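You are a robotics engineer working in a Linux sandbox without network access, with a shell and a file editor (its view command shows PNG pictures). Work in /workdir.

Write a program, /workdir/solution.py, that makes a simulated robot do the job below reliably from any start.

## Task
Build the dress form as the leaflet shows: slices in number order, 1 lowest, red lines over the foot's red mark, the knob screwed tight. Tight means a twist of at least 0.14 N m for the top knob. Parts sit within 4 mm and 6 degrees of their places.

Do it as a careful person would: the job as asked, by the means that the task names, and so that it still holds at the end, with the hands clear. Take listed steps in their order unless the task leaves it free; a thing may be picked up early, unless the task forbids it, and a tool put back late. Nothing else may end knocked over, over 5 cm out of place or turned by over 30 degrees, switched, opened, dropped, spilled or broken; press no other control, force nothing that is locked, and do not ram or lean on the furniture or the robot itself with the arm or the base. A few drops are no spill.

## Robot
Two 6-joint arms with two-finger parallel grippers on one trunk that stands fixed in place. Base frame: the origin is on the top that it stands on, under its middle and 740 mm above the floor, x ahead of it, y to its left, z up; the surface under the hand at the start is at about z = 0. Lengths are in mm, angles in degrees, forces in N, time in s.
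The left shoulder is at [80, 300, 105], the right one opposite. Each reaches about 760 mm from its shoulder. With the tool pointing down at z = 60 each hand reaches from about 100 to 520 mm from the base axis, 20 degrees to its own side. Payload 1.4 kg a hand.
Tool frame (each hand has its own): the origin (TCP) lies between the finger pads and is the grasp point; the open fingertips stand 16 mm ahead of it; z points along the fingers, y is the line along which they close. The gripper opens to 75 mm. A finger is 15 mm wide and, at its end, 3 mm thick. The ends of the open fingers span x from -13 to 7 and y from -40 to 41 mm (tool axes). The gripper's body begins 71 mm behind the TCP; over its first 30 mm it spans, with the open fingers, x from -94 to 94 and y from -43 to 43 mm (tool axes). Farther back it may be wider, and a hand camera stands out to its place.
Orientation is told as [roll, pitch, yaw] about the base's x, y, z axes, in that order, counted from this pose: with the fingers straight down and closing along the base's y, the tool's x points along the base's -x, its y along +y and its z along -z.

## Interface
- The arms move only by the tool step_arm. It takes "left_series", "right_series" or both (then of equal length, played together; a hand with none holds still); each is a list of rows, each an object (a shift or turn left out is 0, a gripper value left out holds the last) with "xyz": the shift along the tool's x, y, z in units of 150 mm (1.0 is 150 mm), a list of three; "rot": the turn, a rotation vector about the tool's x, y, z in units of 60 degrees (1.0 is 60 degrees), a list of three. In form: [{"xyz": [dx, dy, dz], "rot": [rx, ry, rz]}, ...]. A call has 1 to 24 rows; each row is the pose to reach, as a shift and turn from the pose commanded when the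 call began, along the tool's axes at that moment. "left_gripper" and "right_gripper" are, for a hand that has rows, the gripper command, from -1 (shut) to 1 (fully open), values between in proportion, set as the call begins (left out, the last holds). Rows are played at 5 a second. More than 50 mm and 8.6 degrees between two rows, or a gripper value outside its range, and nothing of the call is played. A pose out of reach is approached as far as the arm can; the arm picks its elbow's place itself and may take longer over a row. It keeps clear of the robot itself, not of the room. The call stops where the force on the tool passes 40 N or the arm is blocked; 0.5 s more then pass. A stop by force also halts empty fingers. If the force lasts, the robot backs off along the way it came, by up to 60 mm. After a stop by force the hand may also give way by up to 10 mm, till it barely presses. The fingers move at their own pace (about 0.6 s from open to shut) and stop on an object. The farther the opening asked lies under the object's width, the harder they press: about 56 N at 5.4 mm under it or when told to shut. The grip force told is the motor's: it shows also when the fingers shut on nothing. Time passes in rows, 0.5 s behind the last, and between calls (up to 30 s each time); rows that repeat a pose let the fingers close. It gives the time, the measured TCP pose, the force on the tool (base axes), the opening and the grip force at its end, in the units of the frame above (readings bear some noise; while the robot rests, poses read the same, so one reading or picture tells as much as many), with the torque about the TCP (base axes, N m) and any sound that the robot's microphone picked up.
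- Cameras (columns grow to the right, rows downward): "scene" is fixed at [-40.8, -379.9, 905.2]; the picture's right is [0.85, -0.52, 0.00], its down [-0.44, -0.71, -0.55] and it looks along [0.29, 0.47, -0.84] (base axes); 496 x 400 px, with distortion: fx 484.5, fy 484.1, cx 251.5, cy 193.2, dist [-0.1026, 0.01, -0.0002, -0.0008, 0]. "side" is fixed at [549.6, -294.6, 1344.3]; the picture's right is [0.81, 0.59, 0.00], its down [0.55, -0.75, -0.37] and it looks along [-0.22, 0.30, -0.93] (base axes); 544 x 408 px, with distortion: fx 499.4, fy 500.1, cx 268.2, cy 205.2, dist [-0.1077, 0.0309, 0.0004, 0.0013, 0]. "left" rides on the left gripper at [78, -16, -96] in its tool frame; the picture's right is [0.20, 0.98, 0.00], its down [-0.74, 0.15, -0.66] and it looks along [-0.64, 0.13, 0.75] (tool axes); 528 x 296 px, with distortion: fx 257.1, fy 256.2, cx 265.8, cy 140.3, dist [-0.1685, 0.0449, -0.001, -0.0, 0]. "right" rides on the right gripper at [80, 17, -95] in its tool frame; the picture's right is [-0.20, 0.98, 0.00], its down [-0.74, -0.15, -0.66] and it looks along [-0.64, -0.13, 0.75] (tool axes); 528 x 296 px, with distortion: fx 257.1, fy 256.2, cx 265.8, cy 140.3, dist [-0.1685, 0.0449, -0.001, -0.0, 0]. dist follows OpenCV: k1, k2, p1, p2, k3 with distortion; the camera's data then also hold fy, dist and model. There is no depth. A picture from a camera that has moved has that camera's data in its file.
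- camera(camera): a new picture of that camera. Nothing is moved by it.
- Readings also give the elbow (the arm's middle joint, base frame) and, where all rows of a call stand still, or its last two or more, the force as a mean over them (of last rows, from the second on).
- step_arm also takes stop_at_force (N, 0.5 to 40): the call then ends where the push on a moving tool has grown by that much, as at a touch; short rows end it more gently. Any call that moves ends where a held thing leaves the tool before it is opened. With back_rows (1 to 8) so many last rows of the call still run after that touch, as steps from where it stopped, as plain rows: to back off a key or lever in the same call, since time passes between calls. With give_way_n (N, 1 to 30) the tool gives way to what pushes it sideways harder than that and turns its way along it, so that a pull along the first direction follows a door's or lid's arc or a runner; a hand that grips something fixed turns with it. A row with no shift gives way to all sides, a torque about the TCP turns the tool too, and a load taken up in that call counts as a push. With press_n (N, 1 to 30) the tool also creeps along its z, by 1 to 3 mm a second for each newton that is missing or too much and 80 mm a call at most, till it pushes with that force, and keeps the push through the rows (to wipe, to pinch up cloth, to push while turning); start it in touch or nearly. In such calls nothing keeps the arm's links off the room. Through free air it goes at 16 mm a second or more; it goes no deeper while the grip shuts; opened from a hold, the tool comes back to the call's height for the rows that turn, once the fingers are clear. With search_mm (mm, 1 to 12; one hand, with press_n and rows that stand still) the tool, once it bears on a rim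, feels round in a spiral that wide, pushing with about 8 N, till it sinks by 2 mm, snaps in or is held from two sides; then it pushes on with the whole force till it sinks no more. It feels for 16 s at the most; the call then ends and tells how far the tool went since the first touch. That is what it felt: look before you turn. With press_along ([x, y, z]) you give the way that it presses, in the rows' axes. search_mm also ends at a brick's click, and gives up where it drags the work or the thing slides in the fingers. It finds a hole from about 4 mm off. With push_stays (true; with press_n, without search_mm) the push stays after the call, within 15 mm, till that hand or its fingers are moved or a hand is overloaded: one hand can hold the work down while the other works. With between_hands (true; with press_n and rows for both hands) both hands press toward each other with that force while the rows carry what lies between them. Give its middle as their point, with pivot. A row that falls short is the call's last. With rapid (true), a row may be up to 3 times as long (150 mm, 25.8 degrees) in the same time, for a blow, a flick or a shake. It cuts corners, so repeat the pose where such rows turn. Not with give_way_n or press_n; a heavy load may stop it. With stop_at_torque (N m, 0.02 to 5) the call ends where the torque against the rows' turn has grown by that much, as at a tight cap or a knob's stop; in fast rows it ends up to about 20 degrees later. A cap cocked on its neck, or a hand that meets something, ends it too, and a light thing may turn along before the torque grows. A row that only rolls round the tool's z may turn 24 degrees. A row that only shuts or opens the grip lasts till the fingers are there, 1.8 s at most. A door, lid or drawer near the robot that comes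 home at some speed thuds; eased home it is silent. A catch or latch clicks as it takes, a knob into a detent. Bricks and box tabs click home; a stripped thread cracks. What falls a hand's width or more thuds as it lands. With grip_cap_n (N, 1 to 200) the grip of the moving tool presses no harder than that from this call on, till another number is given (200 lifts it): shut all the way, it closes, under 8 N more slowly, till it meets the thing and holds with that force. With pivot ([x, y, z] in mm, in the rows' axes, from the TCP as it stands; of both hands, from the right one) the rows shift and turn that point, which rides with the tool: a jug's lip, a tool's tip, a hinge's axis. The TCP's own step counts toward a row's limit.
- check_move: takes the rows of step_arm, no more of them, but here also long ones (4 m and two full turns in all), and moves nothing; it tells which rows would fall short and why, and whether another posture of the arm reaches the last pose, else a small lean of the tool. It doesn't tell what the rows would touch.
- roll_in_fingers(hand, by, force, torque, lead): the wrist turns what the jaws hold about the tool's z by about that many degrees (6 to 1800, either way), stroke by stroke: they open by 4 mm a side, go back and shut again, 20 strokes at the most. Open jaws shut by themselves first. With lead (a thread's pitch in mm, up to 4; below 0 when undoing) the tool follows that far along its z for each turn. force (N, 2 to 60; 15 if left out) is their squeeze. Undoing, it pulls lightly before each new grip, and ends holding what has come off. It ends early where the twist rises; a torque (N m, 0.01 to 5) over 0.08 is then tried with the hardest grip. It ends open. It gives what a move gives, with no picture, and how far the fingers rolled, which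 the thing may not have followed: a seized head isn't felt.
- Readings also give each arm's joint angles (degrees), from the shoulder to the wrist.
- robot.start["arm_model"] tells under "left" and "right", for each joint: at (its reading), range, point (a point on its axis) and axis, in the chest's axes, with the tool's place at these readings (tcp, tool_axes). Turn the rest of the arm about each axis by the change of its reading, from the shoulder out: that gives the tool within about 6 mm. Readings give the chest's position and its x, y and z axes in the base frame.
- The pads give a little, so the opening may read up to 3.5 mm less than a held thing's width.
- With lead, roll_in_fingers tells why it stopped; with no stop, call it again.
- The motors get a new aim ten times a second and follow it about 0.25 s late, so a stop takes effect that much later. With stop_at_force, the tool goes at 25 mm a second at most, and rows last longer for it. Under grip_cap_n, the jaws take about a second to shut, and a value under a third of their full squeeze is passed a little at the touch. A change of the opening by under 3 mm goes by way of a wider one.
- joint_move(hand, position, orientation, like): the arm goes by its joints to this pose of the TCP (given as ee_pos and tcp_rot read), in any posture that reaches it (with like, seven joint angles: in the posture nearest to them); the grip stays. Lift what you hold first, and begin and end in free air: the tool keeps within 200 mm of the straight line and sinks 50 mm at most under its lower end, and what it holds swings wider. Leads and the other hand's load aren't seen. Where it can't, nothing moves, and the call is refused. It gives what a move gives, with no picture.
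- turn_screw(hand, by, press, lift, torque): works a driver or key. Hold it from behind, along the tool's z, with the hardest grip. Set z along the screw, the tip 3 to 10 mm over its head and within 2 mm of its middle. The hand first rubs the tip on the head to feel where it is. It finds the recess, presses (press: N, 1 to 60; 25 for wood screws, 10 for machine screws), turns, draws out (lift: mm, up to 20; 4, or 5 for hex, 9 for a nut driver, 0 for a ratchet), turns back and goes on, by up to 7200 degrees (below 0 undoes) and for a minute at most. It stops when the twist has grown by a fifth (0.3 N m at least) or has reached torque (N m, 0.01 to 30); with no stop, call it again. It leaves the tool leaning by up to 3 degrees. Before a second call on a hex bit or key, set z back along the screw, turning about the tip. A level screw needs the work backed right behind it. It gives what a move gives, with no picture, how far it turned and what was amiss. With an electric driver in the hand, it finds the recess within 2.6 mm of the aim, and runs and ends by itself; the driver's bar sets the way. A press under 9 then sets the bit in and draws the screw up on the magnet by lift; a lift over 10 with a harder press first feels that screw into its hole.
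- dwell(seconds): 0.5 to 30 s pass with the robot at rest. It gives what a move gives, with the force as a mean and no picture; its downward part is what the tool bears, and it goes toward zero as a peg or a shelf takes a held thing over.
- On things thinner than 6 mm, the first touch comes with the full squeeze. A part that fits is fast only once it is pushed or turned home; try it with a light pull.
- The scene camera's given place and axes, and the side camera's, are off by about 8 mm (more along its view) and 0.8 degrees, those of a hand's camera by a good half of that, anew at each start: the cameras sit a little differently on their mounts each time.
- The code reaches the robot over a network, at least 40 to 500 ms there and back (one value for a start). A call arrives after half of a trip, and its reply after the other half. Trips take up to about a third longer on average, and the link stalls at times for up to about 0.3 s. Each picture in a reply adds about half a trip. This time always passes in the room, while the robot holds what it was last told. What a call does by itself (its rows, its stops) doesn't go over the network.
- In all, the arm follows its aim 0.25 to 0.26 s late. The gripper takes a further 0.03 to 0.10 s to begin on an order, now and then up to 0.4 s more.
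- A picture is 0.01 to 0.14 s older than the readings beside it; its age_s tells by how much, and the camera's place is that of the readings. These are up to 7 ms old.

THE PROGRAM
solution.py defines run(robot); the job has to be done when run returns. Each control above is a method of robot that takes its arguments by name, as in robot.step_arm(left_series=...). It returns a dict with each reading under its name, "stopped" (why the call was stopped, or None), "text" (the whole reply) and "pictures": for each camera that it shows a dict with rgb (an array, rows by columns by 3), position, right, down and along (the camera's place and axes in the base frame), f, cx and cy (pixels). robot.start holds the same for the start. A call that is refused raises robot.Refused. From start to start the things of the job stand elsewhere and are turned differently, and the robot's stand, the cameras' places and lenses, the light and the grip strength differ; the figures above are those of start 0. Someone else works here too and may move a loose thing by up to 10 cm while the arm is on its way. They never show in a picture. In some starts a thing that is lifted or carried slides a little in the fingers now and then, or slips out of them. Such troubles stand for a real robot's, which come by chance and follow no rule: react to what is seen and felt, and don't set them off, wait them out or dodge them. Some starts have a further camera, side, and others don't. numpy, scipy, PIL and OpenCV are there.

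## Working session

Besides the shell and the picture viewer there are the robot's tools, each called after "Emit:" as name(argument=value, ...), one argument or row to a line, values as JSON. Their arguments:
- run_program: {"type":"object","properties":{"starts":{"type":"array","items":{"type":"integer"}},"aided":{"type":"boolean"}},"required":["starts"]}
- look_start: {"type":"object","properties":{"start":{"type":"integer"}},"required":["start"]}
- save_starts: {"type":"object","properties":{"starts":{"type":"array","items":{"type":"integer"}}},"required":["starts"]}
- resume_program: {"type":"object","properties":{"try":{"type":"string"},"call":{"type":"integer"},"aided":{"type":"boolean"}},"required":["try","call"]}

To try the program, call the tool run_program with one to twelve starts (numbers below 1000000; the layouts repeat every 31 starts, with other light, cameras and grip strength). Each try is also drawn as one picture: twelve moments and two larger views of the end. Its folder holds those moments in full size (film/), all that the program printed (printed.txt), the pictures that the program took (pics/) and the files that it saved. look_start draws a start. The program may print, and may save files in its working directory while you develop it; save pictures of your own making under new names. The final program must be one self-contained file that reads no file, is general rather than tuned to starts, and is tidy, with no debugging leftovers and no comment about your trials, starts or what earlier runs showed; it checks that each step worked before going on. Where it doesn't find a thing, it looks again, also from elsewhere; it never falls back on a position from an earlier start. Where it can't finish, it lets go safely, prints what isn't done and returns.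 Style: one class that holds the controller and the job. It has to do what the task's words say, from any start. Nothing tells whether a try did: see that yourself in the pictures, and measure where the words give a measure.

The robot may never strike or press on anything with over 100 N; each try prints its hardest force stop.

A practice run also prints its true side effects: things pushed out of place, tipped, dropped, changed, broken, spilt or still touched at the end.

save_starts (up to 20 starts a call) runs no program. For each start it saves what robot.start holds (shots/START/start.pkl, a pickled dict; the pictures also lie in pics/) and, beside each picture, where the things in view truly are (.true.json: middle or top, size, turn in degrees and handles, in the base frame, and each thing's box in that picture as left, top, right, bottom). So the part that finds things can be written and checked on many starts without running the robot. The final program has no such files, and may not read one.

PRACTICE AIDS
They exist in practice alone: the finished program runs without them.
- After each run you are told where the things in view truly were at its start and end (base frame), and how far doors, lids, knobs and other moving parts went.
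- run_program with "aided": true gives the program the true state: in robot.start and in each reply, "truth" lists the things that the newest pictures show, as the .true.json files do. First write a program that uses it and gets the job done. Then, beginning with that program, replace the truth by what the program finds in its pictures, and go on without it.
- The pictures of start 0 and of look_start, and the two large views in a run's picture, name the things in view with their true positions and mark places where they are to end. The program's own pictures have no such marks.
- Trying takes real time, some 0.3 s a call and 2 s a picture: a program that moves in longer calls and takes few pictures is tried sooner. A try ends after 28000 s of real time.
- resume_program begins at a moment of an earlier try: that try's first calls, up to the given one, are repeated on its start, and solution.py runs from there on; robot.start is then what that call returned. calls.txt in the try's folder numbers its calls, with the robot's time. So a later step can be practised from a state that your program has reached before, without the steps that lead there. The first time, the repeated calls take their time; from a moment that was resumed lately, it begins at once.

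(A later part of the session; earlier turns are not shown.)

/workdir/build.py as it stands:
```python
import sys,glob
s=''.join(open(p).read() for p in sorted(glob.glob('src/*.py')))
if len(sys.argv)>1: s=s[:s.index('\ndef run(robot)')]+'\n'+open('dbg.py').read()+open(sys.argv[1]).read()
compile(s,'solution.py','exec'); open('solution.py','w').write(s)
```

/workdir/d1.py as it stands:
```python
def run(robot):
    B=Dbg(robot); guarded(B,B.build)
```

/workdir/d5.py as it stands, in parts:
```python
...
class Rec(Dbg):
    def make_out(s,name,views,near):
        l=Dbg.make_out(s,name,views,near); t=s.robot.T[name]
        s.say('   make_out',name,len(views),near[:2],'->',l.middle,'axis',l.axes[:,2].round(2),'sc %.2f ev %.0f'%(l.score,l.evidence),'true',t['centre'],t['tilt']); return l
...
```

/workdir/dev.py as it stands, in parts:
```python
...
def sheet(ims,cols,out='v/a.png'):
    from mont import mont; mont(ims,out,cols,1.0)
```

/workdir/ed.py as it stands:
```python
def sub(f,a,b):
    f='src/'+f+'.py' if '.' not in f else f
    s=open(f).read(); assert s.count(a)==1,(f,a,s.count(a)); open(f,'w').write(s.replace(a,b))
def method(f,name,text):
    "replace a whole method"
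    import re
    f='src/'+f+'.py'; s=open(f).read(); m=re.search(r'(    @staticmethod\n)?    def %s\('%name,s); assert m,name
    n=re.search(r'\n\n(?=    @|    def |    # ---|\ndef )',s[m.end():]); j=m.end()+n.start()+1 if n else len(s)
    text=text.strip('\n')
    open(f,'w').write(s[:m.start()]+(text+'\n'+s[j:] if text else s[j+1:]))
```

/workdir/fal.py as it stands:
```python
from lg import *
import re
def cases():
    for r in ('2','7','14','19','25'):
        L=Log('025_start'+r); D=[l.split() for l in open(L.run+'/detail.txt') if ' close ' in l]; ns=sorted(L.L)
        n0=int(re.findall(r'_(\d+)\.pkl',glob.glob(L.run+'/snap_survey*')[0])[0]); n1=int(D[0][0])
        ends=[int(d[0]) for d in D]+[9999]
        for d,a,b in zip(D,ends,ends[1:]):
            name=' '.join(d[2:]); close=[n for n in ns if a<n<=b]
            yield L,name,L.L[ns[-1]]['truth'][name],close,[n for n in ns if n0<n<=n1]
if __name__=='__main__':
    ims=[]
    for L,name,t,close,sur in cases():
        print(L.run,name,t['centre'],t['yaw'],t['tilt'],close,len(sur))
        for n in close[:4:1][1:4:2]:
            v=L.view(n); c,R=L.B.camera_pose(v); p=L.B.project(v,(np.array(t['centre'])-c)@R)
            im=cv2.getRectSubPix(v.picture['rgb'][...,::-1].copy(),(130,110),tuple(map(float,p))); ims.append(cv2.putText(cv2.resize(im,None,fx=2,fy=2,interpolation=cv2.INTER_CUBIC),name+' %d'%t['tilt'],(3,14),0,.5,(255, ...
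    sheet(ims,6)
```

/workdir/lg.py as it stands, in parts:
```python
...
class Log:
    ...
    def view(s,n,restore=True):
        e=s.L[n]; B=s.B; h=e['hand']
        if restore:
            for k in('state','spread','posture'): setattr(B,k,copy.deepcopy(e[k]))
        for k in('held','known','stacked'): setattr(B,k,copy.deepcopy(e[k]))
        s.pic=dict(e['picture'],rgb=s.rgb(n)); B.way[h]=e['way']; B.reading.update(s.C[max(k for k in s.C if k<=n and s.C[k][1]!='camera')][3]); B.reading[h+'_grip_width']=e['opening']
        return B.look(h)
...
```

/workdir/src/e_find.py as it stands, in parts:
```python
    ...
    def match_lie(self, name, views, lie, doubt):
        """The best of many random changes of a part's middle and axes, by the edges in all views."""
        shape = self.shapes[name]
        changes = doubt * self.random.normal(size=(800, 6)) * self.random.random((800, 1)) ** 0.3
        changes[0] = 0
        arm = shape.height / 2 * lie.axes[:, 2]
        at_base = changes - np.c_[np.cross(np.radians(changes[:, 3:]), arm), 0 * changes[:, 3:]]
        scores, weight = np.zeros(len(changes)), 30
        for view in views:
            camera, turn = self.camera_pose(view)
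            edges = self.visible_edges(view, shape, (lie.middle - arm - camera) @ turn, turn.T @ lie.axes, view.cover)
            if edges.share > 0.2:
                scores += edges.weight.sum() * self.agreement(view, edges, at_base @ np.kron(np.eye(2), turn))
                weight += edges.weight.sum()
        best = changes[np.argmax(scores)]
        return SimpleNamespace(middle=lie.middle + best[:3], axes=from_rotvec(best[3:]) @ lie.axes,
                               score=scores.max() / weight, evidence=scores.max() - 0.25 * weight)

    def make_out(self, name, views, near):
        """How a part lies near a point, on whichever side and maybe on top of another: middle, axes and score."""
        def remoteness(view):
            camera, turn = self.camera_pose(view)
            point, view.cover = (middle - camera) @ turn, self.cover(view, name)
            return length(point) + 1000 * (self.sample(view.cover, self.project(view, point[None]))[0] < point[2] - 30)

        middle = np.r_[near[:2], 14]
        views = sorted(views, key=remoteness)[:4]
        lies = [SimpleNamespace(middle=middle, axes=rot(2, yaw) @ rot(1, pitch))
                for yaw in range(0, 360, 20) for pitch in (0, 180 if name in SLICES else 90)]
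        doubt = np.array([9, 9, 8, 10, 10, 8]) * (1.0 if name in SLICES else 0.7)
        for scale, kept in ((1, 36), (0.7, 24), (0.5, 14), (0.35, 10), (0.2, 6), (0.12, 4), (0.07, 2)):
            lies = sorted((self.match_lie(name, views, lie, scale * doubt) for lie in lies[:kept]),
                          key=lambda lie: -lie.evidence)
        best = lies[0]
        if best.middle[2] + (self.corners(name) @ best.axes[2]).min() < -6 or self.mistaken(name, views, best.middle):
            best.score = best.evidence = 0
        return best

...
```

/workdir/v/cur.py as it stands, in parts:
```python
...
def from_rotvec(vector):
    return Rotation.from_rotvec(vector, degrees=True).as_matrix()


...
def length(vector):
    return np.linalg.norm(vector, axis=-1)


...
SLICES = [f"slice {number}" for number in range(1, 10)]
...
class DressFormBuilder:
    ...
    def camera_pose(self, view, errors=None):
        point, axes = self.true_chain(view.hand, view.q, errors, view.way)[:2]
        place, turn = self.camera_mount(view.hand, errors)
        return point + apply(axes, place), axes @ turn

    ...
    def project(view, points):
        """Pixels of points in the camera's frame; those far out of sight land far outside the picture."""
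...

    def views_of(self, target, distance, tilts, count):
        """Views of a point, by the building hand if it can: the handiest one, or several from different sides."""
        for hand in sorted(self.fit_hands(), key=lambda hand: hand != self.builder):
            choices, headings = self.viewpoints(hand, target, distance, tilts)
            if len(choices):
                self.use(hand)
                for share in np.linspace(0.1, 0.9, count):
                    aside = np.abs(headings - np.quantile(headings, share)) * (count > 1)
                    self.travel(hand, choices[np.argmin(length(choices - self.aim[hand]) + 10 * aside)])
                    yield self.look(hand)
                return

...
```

```bash
cd /workdir; grep -v settle runs/026_start7/detail.txt | cut -c1-170
```

```text
243 ===== slice 2
249 find slice 2 False [397.7 256.3 -81. ] None
249    make_out slice 2 3 [388. 212.] -> [374.1 207.8  18. ] axis [0.3 0.1 0.9] sc 0.64 ev 176 true [377.0, 207.0, 19.0] 22
249    make_out slice 2 3 [324. -76.] -> [323.6 -74.9  25.9] axis [-0.   0.1 -1. ] sc 0.58 ev 29 true [377.0, 207.0, 19.0] 22
249    make_out slice 2 3 [ 588. -180.] -> [ 601.4 -140.6   20.5] axis [ 0.4 -0.2 -0.9] sc 0.52 ev 34 true [377.0, 207.0, 19.0] 22
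249    make_out slice 2 3 [380. -52.] -> [374.  -44.3  -7.1] axis [ 0.  -0.1 -1. ] sc 0.00 ev 0 true [377.0, 207.0, 19.0] 22
249    make_out slice 2 3 [284.  92.] -> [328.5  90.8  24.3] axis [ 0.4 -0.3 -0.9] sc 0.50 ev 46 true [377.0, 207.0, 19.0] 22
249    make_out slice 2 3 [340. 124.] -> [329.8  93.8  24.3] axis [ 0.2 -0.5 -0.9] sc 0.54 ev 51 true [377.0, 207.0, 19.0] 22
257    make_out slice 2 4 [374.1 207.8] -> [373.9 208.1  17.5] axis [0.4 0.1 0.9] sc 0.66 ev 294 true [377.0, 207.0, 19.0] 22
257 rescue slice 2 left [379.5 209.   28.3] [-0.2 -0.5 -0.8] op 75
266    load sc 0.71 ag 0.90 moved [ 2.1  0.8 -0.6] [-0.5  0.7  2.4] tilt 21.6 true 22 w 55.6
266 put left [444.  212.  260.8]
268    load sc 0.74 ag 0.89 moved [ 0.4 -0.1 -0.1] [-0.1  0.8 -0.2] tilt 1.0 true 1 w 55.6
279 find slice 2 True [443.8 213.5 260.8] None
287    make_out slice 2 4 [443.8 213.5] -> [445.4 213.4   7.4] axis [-0. -0.  1.] sc 0.75 ev 392 true [448.0, 212.0, 9.0] 0
287 find slice 2 True [444.3 213.4 260.8] None
288 ===== slice 3
294 find slice 3 False [190.8  97.3 140. ] None
294    make_out slice 3 3 [  -4. -100.] -> [ -4.5 -85.2  -5.5] axis [ 0.3 -0.  -0.9] sc 0.00 ev 0 true [269.0, 43.0, 16.0] 15
294    make_out slice 3 3 [260.  52.] -> [271.3  41.1  17.3] axis [-0.2 -0.1  1. ] sc 0.75 ev 205 true [269.0, 43.0, 16.0] 15
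294    make_out slice 3 3 [ 356. -180.] -> [ 357.3 -159.7   10.2] axis [-0.1 -0.2 -1. ] sc 0.00 ev 0 true [269.0, 43.0, 16.0] 15
294    make_out slice 3 3 [132. 188.] -> [139.8 182.5  10.4] axis [-0.   0.1 -1. ] sc 0.14 ev -25 true [269.0, 43.0, 16.0] 15
294    make_out slice 3 3 [492. 220.] -> [502.  214.   14.1] axis [-0.4  0.  -0.9] sc 0.57 ev 37 true [269.0, 43.0, 16.0] 15
294    make_out slice 3 3 [404. -60.] -> [417.9 -63.6   3. ] axis [ 0.  0. -1.] sc 0.00 ev 0 true [269.0, 43.0, 16.0] 15
302    make_out slice 3 4 [271.3  41.1] -> [270.1  41.8  16.7] axis [-0.2 -0.1  1. ] sc 0.82 ev 420 true [269.0, 43.0, 16.0] 15
302 rescue slice 3 left [266.8  39.9  28. ] [ 0.6 -0.3 -0.7] op 73
310    load sc 0.72 ag 0.73 moved [ 1.1  0.1 -0.7] [0.2 0.6 0.8] tilt 14.5 true 14 w 52.7
310 put left [244.   12.  186.9]
312    load sc 0.71 ag 0.78 moved [ 0.1  0.1 -0. ] [-0.1  0.  -0. ] tilt 0.3 true 0 w 52.7
323 find slice 3 True [244.   12.6 187.1] None
331    make_out slice 3 4 [244.   12.6] -> [244.   12.4   7.8] axis [-0. -0.  1.] sc 0.79 ev 439 true [244.0, 13.0, 9.0] 0
331 find slice 3 True [243.5  12.5 187.4] None
332 ===== stem
338 find stem False [481.8 130.9 102. ] 0.5242174752877116
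338    make_out stem 3 [ 356. -180.] -> [ 357.3 -183.2    9.6] axis [ 0.  -0.3  0.9] sc 0.00 ev 0 true [514.0, 96.0, 15.0] 90
338    make_out stem 3 [508. 116.] -> [508.8 105.5  24.3] axis [ 0.8 -0.2 -0.6] sc 0.40 ev 37 true [514.0, 96.0, 15.0] 90
338    make_out stem 3 [324. -76.] -> [314.1 -59.4  10.1] axis [-0.  -0.2  1. ] sc 0.00 ev 0 true [514.0, 96.0, 15.0] 90
338    make_out stem 3 [452. 116.] -> [480.   94.9   2.2] axis [-0.1  0.2  1. ] sc 0.00 ev 0 true [514.0, 96.0, 15.0] 90
338    make_out stem 3 [356. 124.] -> [367.   89.6   1. ] axis [0.  0.4 0.9] sc 0.00 ev 0 true [514.0, 96.0, 15.0] 90
338    make_out stem 3 [396. -60.] -> [396.9 -75.2   5.3] axis [ 0.2 -0.9 -0.4] sc 0.00 ev 0 true [514.0, 96.0, 15.0] 90
346    make_out stem 4 [508.8 105.5] -> [513.8  97.7  14.4] axis [ 1.   0.2 -0. ] sc 0.51 ev 109 true [514.0, 96.0, 15.0] 90
346 find stem False [481.8 130.9 102. ] 0.5242174752877116
346 rescue stem left [513.8  97.7  16.1] [ 0.6  0.1 -0.8] op 50
355    load sc 0.66 ag 0.77 moved [ 1.8  1.2 -1.6] [-0.6  1.1 -1.6] tilt 87.9 true 90 w 31.3
355 release [236.  140.   16.9] [-0.5 -0.2 -0.8] lean 16
365 find stem True [241.2 143.5   0.1] 0.5242174752877116
373    make_out stem 4 [241.2 143.5] -> [240.7 142.8  16.9] axis [-0.  0.  1.] sc 0.72 ev 208 true [242.0, 145.0, 16.0] 0
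373 find stem True [240.8 143.1  -0.6] 0.5242174752877116
374 ===== knob
381 find knob False [ 290.6 -268.3  -56. ] 0.8324952430952812
381    make_out knob 3 [  -4. -420.] -> [   1.9 -429.7   17.2] axis [-0.8  0.6  0.1] sc 0.21 ev -2 true [273.0, -270.0, 13.0] 98
381    make_out knob 3 [ -52. -476.] -> [ -60.  -466.9    6.9] axis [-0.3 -0.9 -0.4] sc 0.00 ev 0 true [273.0, -270.0, 13.0] 98
381    make_out knob 3 [ 276. -260.] -> [ 272.4 -272.     9.9] axis [-0.8 -0.6 -0.1] sc 0.63 ev 51 true [273.0, -270.0, 13.0] 98
381    make_out knob 3 [308.   4.] -> [287.5  19.7  23.7] axis [ 0.1  0.9 -0.3] sc 0.21 ev -2 true [273.0, -270.0, 13.0] 98
381    make_out knob 3 [ -28. -356.] -> [ -15.1 -350.9    2.2] axis [ 0.5 -0.8  0.2] sc 0.00 ev 0 true [273.0, -270.0, 13.0] 98
381    make_out knob 3 [ 340. -196.] -> [ 358.7 -195.7    7.8] axis [0.3 0.  1. ] sc 0.00 ev 0 true [273.0, -270.0, 13.0] 98
391    make_out knob 4 [ 272.4 -272. ] -> [ 276.  -273.5   12.7] axis [-0.8 -0.5 -0.1] sc 0.61 ev 68 true [273.0, -270.0, 13.0] 98
391 find knob False [ 290.6 -268.3  -56. ] 0.8324952430952812
391 rescue knob right [ 276.  -273.5   17.5] [ 0.3  0.2 -0.9] op 43
400    load sc 0.64 ag 0.80 moved [ 5.1 -1.8 -3. ] [ -0.1 -11.8   1.4] tilt 107.0 true 98 w 25.1
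400 release [ 252.  -268.    72.5] [ 0.6 -0.7 -0.3] lean 17
411 find knob False [ 252.  -268.    93.6] 0.8324952430952812
411    make_out knob 3 [ 100. -516.] -> [  93.2 -504.2   13.5] axis [ 0.9 -0.3  0.3] sc 0.00 ev 0 true [246.0, -231.0, 13.0] 98
411    make_out knob 3 [ 244. -236.] -> [ 246.3 -233.8    8.9] axis [-0.3  0.9 -0.2] sc 0.63 ev 51 true [246.0, -231.0, 13.0] 98
411    make_out knob 3 [ 140. -596.] -> [ 136.8 -616.4   19.4] axis [-0.2  0.2  1. ] sc 0.00 ev 0 true [246.0, -231.0, 13.0] 98
411    make_out knob 3 [ 140. -380.] -> [ 150.9 -387.9   18. ] axis [-0.1  0.1  1. ] sc 0.00 ev 0 true [246.0, -231.0, 13.0] 98
411    make_out knob 3 [  28. -556.] -> [  42.7 -563.3   18.6] axis [-0.3 -0.9 -0.1] sc 0.21 ev -3 true [246.0, -231.0, 13.0] 98
411    make_out knob 3 [  60. -140.] -> [  47.  -122.2   -4.6] axis [-0.7  0.7 -0.1] sc 0.00 ev 0 true [246.0, -231.0, 13.0] 98
421    make_out knob 4 [ 246.3 -233.8] -> [ 250.6 -242.7   13.7] axis [ 0.2 -1.   0.2] sc 0.65 ev 80 true [246.0, -231.0, 13.0] 98
421 find knob False [ 252.  -268.    93.6] 0.8324952430952812
421 rescue knob right [ 250.6 -242.7   18. ] [-0.1  0.5 -0.9] op 43
431    load sc 0.81 ag 0.85 moved [-0.5 -1.3 -2.7] [ 0.2 -3.3  0.3] tilt 83.1 true 98 w 25.4
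431 release [ 244.  -164.    15.8] [ 0.3 -0.6 -0.7] lean 13
444 find knob False [ 244.  -164.   -66.4] 0.8324952430952812
444    make_out knob 3 [  52. -444.] -> [  52.8 -463.    11.7] axis [ 0.8  0.6 -0.2] sc 0.23 ev -1 true [258.0, -173.0, 13.0] 98
444    make_out knob 3 [ 260. -172.] -> [ 264.1 -182.8   14.6] axis [ 0.4 -0.9  0.2] sc 0.60 ev 45 true [258.0, -173.0, 13.0] 98
444    make_out knob 3 [ 356. -188.] -> [ 363.  -200.2   10.3] axis [ 0.4 -0.8  0.3] sc 0.00 ev 0 true [258.0, -173.0, 13.0] 98
444    make_out knob 3 [ 628. -188.] -> [ 609.9 -199.    35.2] axis [-0.  1.  0.] sc 0.00 ev 0 true [258.0, -173.0, 13.0] 98
444    make_out knob 3 [ 412. -300.] -> [ 402.  -298.2   32.1] axis [-0.9  0.4  0.2] sc 0.00 ev 0 true [258.0, -173.0, 13.0] 98
444    make_out knob 3 [ 236. -300.] -> [ 221.1 -319.4   15.1] axis [-0.2 -0.   1. ] sc 0.00 ev 0 true [258.0, -173.0, 13.0] 98
452    make_out knob 4 [ 264.1 -182.8] -> [ 263.2 -181.9   14. ] axis [ 0.5 -0.9  0.2] sc 0.65 ev 82 true [258.0, -173.0, 13.0] 98
452 find knob False [ 244.  -164.   -66.4] 0.8324952430952812
452 rescue knob right [ 263.2 -181.9   18.6] [-0.2  0.4 -0.9] op 43
462    load sc 0.80 ag 0.83 moved [ 0.3 -0.  -1.9] [-0.2 -3.1 -0.9] tilt 84.0 true 97 w 25.1
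462 release [ 132.  -132.    14.6] [-0.7  0.1 -0.7] lean 14
474 find knob False [ 132.  -132.   -74.2] 0.8324952430952812
474    make_out knob 3 [-52. -68.] -> [-46.4 -52.8  17.7] axis [-0.  -0.2  1. ] sc 0.23 ev -2 true [116.0, -128.0, 13.0] 98
474    make_out knob 3 [ 116. -124.] -> [ 117.6 -132.4   13.5] axis [ 1.  -0.  -0.1] sc 0.67 ev 55 true [116.0, -128.0, 13.0] 98
474    make_out knob 3 [ 356. -188.] -> [ 357.3 -192.1   17. ] axis [-0.1  0.1  1. ] sc 0.00 ev 0 true [116.0, -128.0, 13.0] 98
474    make_out knob 3 [ 380. -132.] -> [ 365.6 -126.3    7.9] axis [-0.   1.   0.1] sc 0.00 ev 0 true [116.0, -128.0, 13.0] 98
474    make_out knob 3 [ 364. -300.] -> [ 357.  -295.1   35. ] axis [-0.9  0.3  0.2] sc 0.00 ev 0 true [116.0, -128.0, 13.0] 98
474    make_out knob 3 [172. -60.] -> [171.5 -51.   21.5] axis [ 0.2  1.  -0.1] sc 0.00 ev 0 true [116.0, -128.0, 13.0] 98
482    make_out knob 4 [ 117.6 -132.4] -> [ 117.3 -133.2   12.5] axis [ 1.  -0.  -0.1] sc 0.72 ev 83 true [116.0, -128.0, 13.0] 98
482 find knob False [ 132.  -132.   -74.2] 0.8324952430952812
482 rescue knob right [ 117.3 -133.2   15.3] [-0.7  0.  -0.7] op 43
492    load sc 0.67 ag 0.87 moved [11.3  1.   1. ] [2.8 3.5 6.5] tilt 100.0 true 97 w 23.2
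492 release [ 140.  -140.    32.2] [ 0.7  0.2 -0.7] lean 9
505 find knob True [ 147.8 -133.4    0.9] 0.8324952430952812
513    make_out knob 4 [ 147.8 -133.4] -> [ 147.6 -133.5   13.6] axis [0. 0. 1.] sc 0.79 ev 88 true [147.0, -130.0, 14.0] 0
513 find knob True [ 147.7 -133.5    0.7] 0.8324952430952812
```

Emit:
resume_program(
  try="025_start2",
  call=234,
  aided=true,
)

```text
start 2: the program ran to its end; ended at 801 s after 130 calls; force stops 0; side effects: none; picture: runs/027_start2/film.png
truly, at the start (base frame, mm): dress form foot middle [306.0, 42.0, 125.0], turned -86.0 degrees; turned stem middle [209.0, -56.0, 16.0], turned 96.0 degrees; hem plate middle [407.0, 298.0, 5.0], turned -71.0 degrees; number one slice middle [354.0, -91.0, 9.0], turned 10.0 degrees; number two slice middle [422.0, 81.0, 9.0], turned 93.0 degrees; number three slice middle [149.0, 64.0, 9.0], turned -104.0 degrees; number four slice middle [240.0, 242.0, 9.0], turned 176.0 degrees; number five slice middle [202.0, -128.0, 9.0], turned -171.0 degrees; number six slice middle [448.0, -133.0, 9.0], turned -93.0 degrees; number seven slice middle [197.0, -247.0, 9.0], turned -14.0 degrees; number eight slice middle [349.0, 207.0, 9.0], turned 179.0 degrees; number nine slice middle [240.0, 163.0, 9.0], turned -23.0 degrees; pale neck middle [443.0, -236.0, 9.0], turned 103.0 degrees; brass collar middle [504.0, -59.0, 5.0], turned -14.0 degrees; top knob middle [570.0, -235.0, 14.0], turned -64.0 degrees; peg rail middle [330.0, -326.0, 22.0], turned 0.0 degrees
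truly, at the end (base frame, mm): dress form foot middle [307.0, 46.0, 125.0], turned -123.0 degrees; turned stem middle [231.0, -66.0, 16.0], turned 11.0 degrees; hem plate middle [407.0, 298.0, 5.0], turned -71.0 degrees; number one slice middle [354.0, -92.0, 9.0], turned 10.0 degrees; number two slice middle [422.0, 81.0, 9.0], turned 93.0 degrees; number three slice middle [361.0, -212.0, 9.0], turned -47.0 degrees; number four slice middle [240.0, 242.0, 9.0], turned 176.0 degrees; number five slice middle [350.0, -40.0, 9.0], turned 10.0 degrees; number six slice middle [160.0, -99.0, 9.0], turned 146.0 degrees; number seven slice middle [197.0, -247.0, 9.0], turned -14.0 degrees; number eight slice middle [349.0, 207.0, 9.0], turned 179.0 degrees; number nine slice middle [248.0, 191.0, 9.0], turned -24.0 degrees; pale neck middle [470.0, -52.0, 9.0], turned 39.0 degrees; brass collar middle [397.0, -34.0, 5.0], turned 36.0 degrees; top knob middle [556.0, -184.0, 14.0], turned -59.0 degrees; peg rail middle [330.0, -326.0, 22.0], turned 0.0 degrees
stem tilt 90 -> 0 z+0 err 3 rescues 1 calls 44
slice 3 tilt 180 -> 0 z+0 err 3 rescues 1 calls 44
slice 6 tilt 180 -> 0 z+0 err 6 rescues 1 calls 42
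picks/blocks  stm:0/0 sl3:0/0 sl6:0/0 calls 364 t 793.1 twists []
```

```bash
cd /workdir; cat > t32.py <<'E'
from lg import *
L=Log('026_start7'); ims=[]
for n in sorted(L.L):
    e=L.L[n]
    if n>380 and e['by']in('views_of','lift') and 'knob' in e['truth']:
        v=L.view(n); t=e['truth']['knob']; c,R=L.B.camera_pose(v); P=(np.array(t['centre'])-c)@R
        if length(P)>300: continue
        p=L.B.project(v,P); k=int(9000/length(P)*1.3)
        im=cv2.getRectSubPix(v.picture['rgb'][...,::-1].copy(),(k,k),tuple(map(float,p))); im=(255*(im/255.)**.6).astype(np.uint8)
        ims.append(cv2.putText(cv2.resize(im,(220,220),interpolation=cv2.INTER_CUBIC),'%d %d'%(n,t['tilt']),(3,14),0,.5,(255,0,0),1))
sheet(ims,6); print(t)
E
python3 t32.py
```

```text
{'name': 'top knob', 'centre': [147.0, -130.0, 14.0], 'size': [26.0, 26.0, 27.0], 'yaw': -7.0, 'tilt': 0, 'foot_top_z': [0.0, 27.0]}
```

View /workdir/v/a.png

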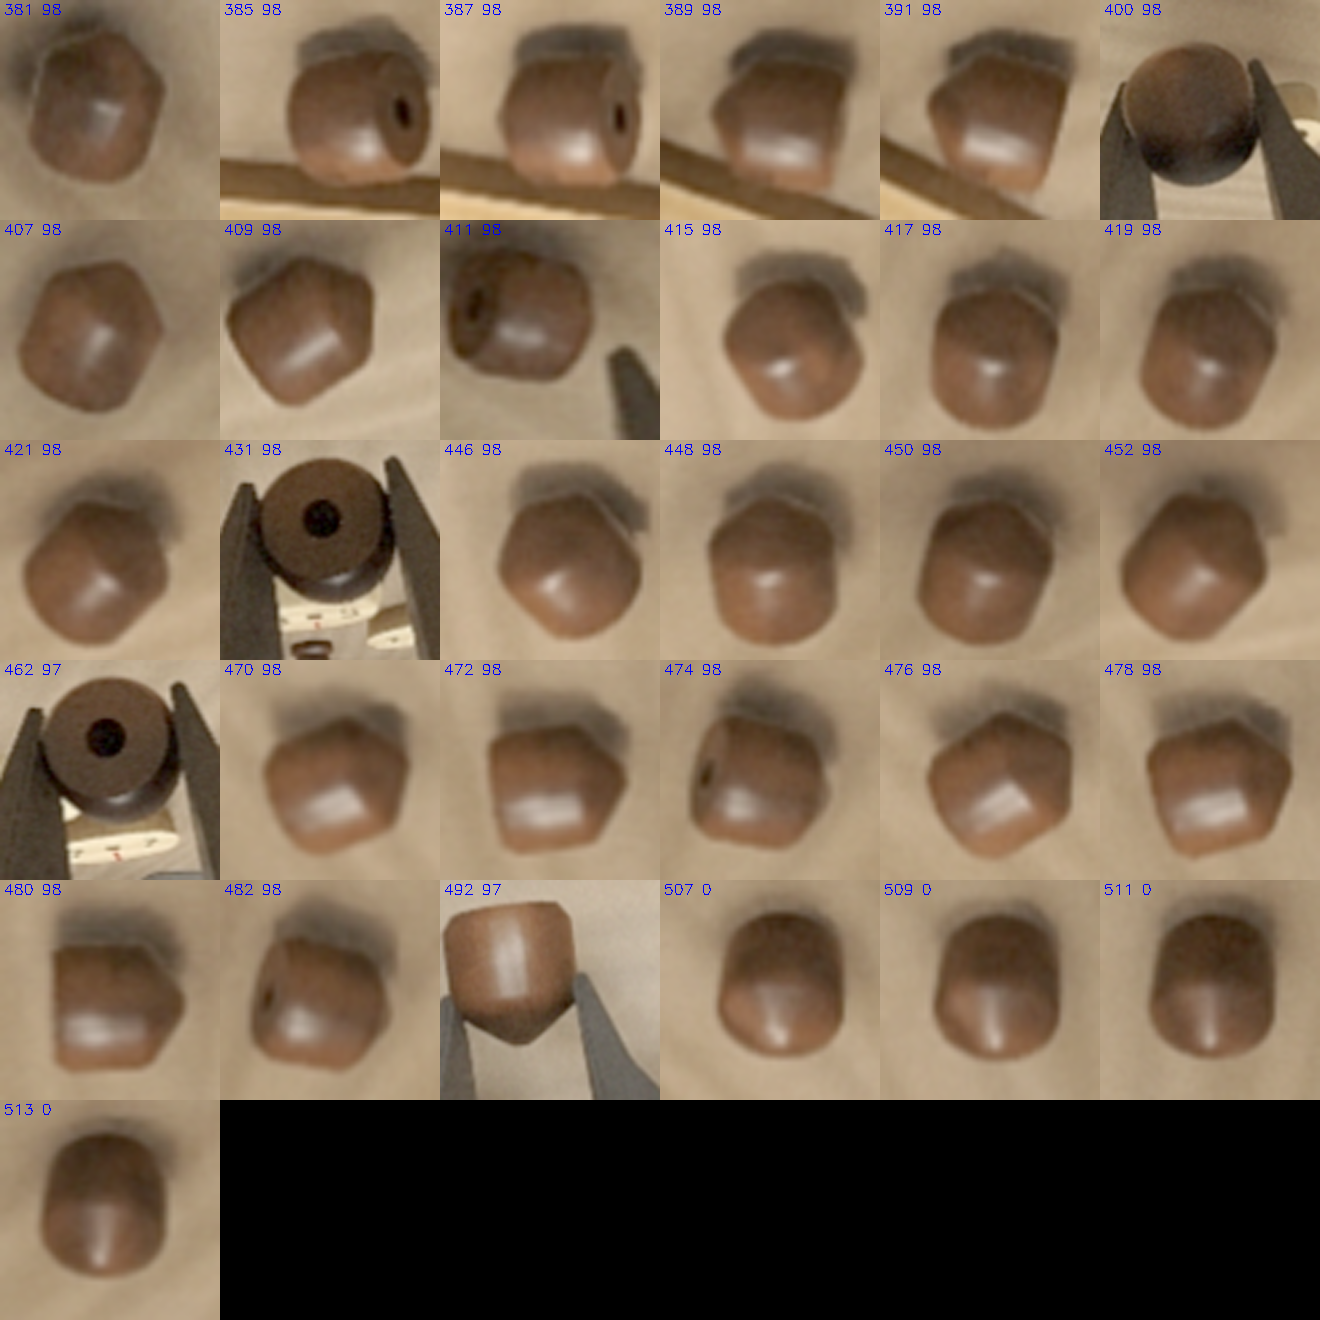

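```bash
cd /workdir; python3 - <<'E'
from ed import *
sub('e_find','''        best = changes[np.argmax(scores)]
''','''        # The knob's ends are easily mixed up, but on its side it always rests with its tip down.
        rise = (from_rotvec(changes[:, 3:]) @ lie.axes[:, 2])[:, 2]
        scores[(name == "knob") & (rise > -0.07) & (rise < 0.8)] = 0
        best = changes[np.argmax(scores)]
''')
sub('e_find','(0, 180 if name in SLICES else 90)','(0, 180 if name in SLICES else 95)')
E
python3 build.py d1.py; cat > t33.py <<'E'
from fal import *
np.set_printoptions(precision=2)
L=Log('026_start7')
for ns in ([385,387,389,391],[415,417,419,421],[446,448,450,452],[476,478,480,482],[507,509,511,513]):
    V=[L.view(n) for n in ns]; t=L.L[ns[-1]]['truth']['knob']
    for k in range(3):
        l=L.B.make_out('knob',V,np.array(t['centre'])+L.B.random.normal(0,5,3)); print(ns[0],l.middle,l.axes[:,2],'%.2f %.0f'%(l.score,l.evidence),t['centre'],t['yaw'])
for k,(L,name,t,close,sur) in enumerate(cases()):
    if name in('knob','stem'):
        V=[L.view(n) for n in close]; L.B.known-={name}
        for k in range(2):
            l=L.B.make_out(name,V,np.array(t['centre'])+L.B.random.normal(0,5,3)); print(name,l.middle,l.axes[:,2],'%.2f %.0f'%(l.score,l.evidence),t['centre'],t['yaw'])
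E
python3 t33.py
```

```text
385 [ 276.26 -273.55   12.65] [-0.84 -0.53 -0.1 ] 0.61 67 [273.0, -270.0, 13.0] -56.0
385 [ 276.23 -273.78   12.6 ] [-0.84 -0.53 -0.1 ] 0.61 68 [273.0, -270.0, 13.0] -56.0
385 [ 276.01 -273.52   12.58] [-0.86 -0.5  -0.11] 0.61 67 [273.0, -270.0, 13.0] -56.0
415 [ 248.83 -235.57   12.9 ] [-0.25  0.95 -0.17] 0.71 73 [246.0, -231.0, 13.0] 13.0
415 [ 248.96 -235.71   12.72] [-0.23  0.95 -0.19] 0.72 74 [246.0, -231.0, 13.0] 13.0
415 [ 248.92 -235.78   12.56] [-0.29  0.94 -0.2 ] 0.71 74 [246.0, -231.0, 13.0] 13.0
446 [ 259.75 -175.83   13.01] [-0.49  0.86 -0.15] 0.74 80 [258.0, -173.0, 13.0] 22.0
446 [ 259.72 -175.79   13.07] [-0.5   0.84 -0.19] 0.75 81 [258.0, -173.0, 13.0] 22.0
446 [ 259.59 -175.75   13.  ] [-0.51  0.84 -0.17] 0.74 80 [258.0, -173.0, 13.0] 22.0
476 [ 117.34 -133.27   12.45] [ 0.99 -0.05 -0.12] 0.72 83 [116.0, -128.0, 13.0] -162.0
476 [ 117.12 -133.67   12.28] [ 0.99 -0.07 -0.12] 0.72 82 [116.0, -128.0, 13.0] -162.0
476 [ 117.41 -133.3    12.72] [ 0.99 -0.05 -0.12] 0.72 83 [116.0, -128.0, 13.0] -162.0
507 [ 147.6  -133.26   13.82] [0.02 0.03 1.  ] 0.79 88 [147.0, -130.0, 14.0] -7.0
507 [ 147.57 -133.32   13.63] [0.01 0.04 1.  ] 0.79 88 [147.0, -130.0, 14.0] -7.0
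507 [ 147.52 -133.37   13.67] [0.01 0.02 1.  ] 0.79 88 [147.0, -130.0, 14.0] -7.0
stem [282.17 -62.56  14.47] [0.35 0.94 0.  ] 0.62 160 [283.0, -61.0, 15.0] -20.0
stem [282.19 -62.54  14.3 ] [0.36 0.93 0.01] 0.63 161 [283.0, -61.0, 15.0] -20.0
stem [513.08  98.35  15.05] [-0.98 -0.22 -0.  ] 0.50 112 [514.0, 96.0, 15.0] 102.0
stem [513.07  98.46  15.2 ] [-0.98 -0.22 -0.01] 0.50 112 [514.0, 96.0, 15.0] 102.0
knob [ 275.62 -270.78   13.2 ] [-0.83 -0.54 -0.14] 0.62 68 [273.0, -270.0, 13.0] -56.0
knob [ 275.68 -270.74   13.25] [-0.84 -0.53 -0.13] 0.62 68 [273.0, -270.0, 13.0] -56.0
stem [ 358.63 -101.12   16.41] [-0.71  0.71 -0.02] 0.59 152 [360.0, -102.0, 15.0] -136.0
stem [ 358.53 -101.25   16.23] [-0.71  0.71 -0.01] 0.60 153 [360.0, -102.0, 15.0] -136.0
knob [135.66 -48.77  11.81] [ 0.55  0.82 -0.15] 0.72 89 [138.0, -48.0, 13.0] 160.0
knob [135.55 -48.45  12.45] [ 0.54  0.82 -0.2 ] 0.72 88 [138.0, -48.0, 13.0] 160.0
stem [338.36 206.47  13.41] [0.5  0.86 0.01] 0.56 134 [340.0, 205.0, 15.0] 150.0
stem [338.22 206.56  13.5 ] [0.5  0.86 0.01] 0.56 135 [340.0, 205.0, 15.0] 150.0
knob [ 450.03 -160.54   13.28] [ 0.11  0.98 -0.15] 0.71 77 [454.0, -160.0, 13.0] 3.0
knob [ 450.18 -160.56   13.24] [ 0.14  0.98 -0.12] 0.71 77 [454.0, -160.0, 13.0] 3.0
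```

```bash
cd /workdir; python3 build.py d1.py; grep -n "tip down" src/e_find.py; grep -n "0.58" src/e_find.py; rm -rf v/src_027; cp -r src v/src_027; tail -5 solution.py; df -h /workdir | tail -1
```

```text
240:        # The knob's ends are easily mixed up, but on its side it always rests with its tip down.
171:        return bool(shades) and name == ("knob" if np.median(shades) > 0.58 else "neck")
    try: f()
    except Exception: traceback.print_exc()
    finally: B.done()
def run(robot):
    B=Dbg(robot); guarded(B,B.build)
/dev/vda        252G  5.9G   76G   8% /
```

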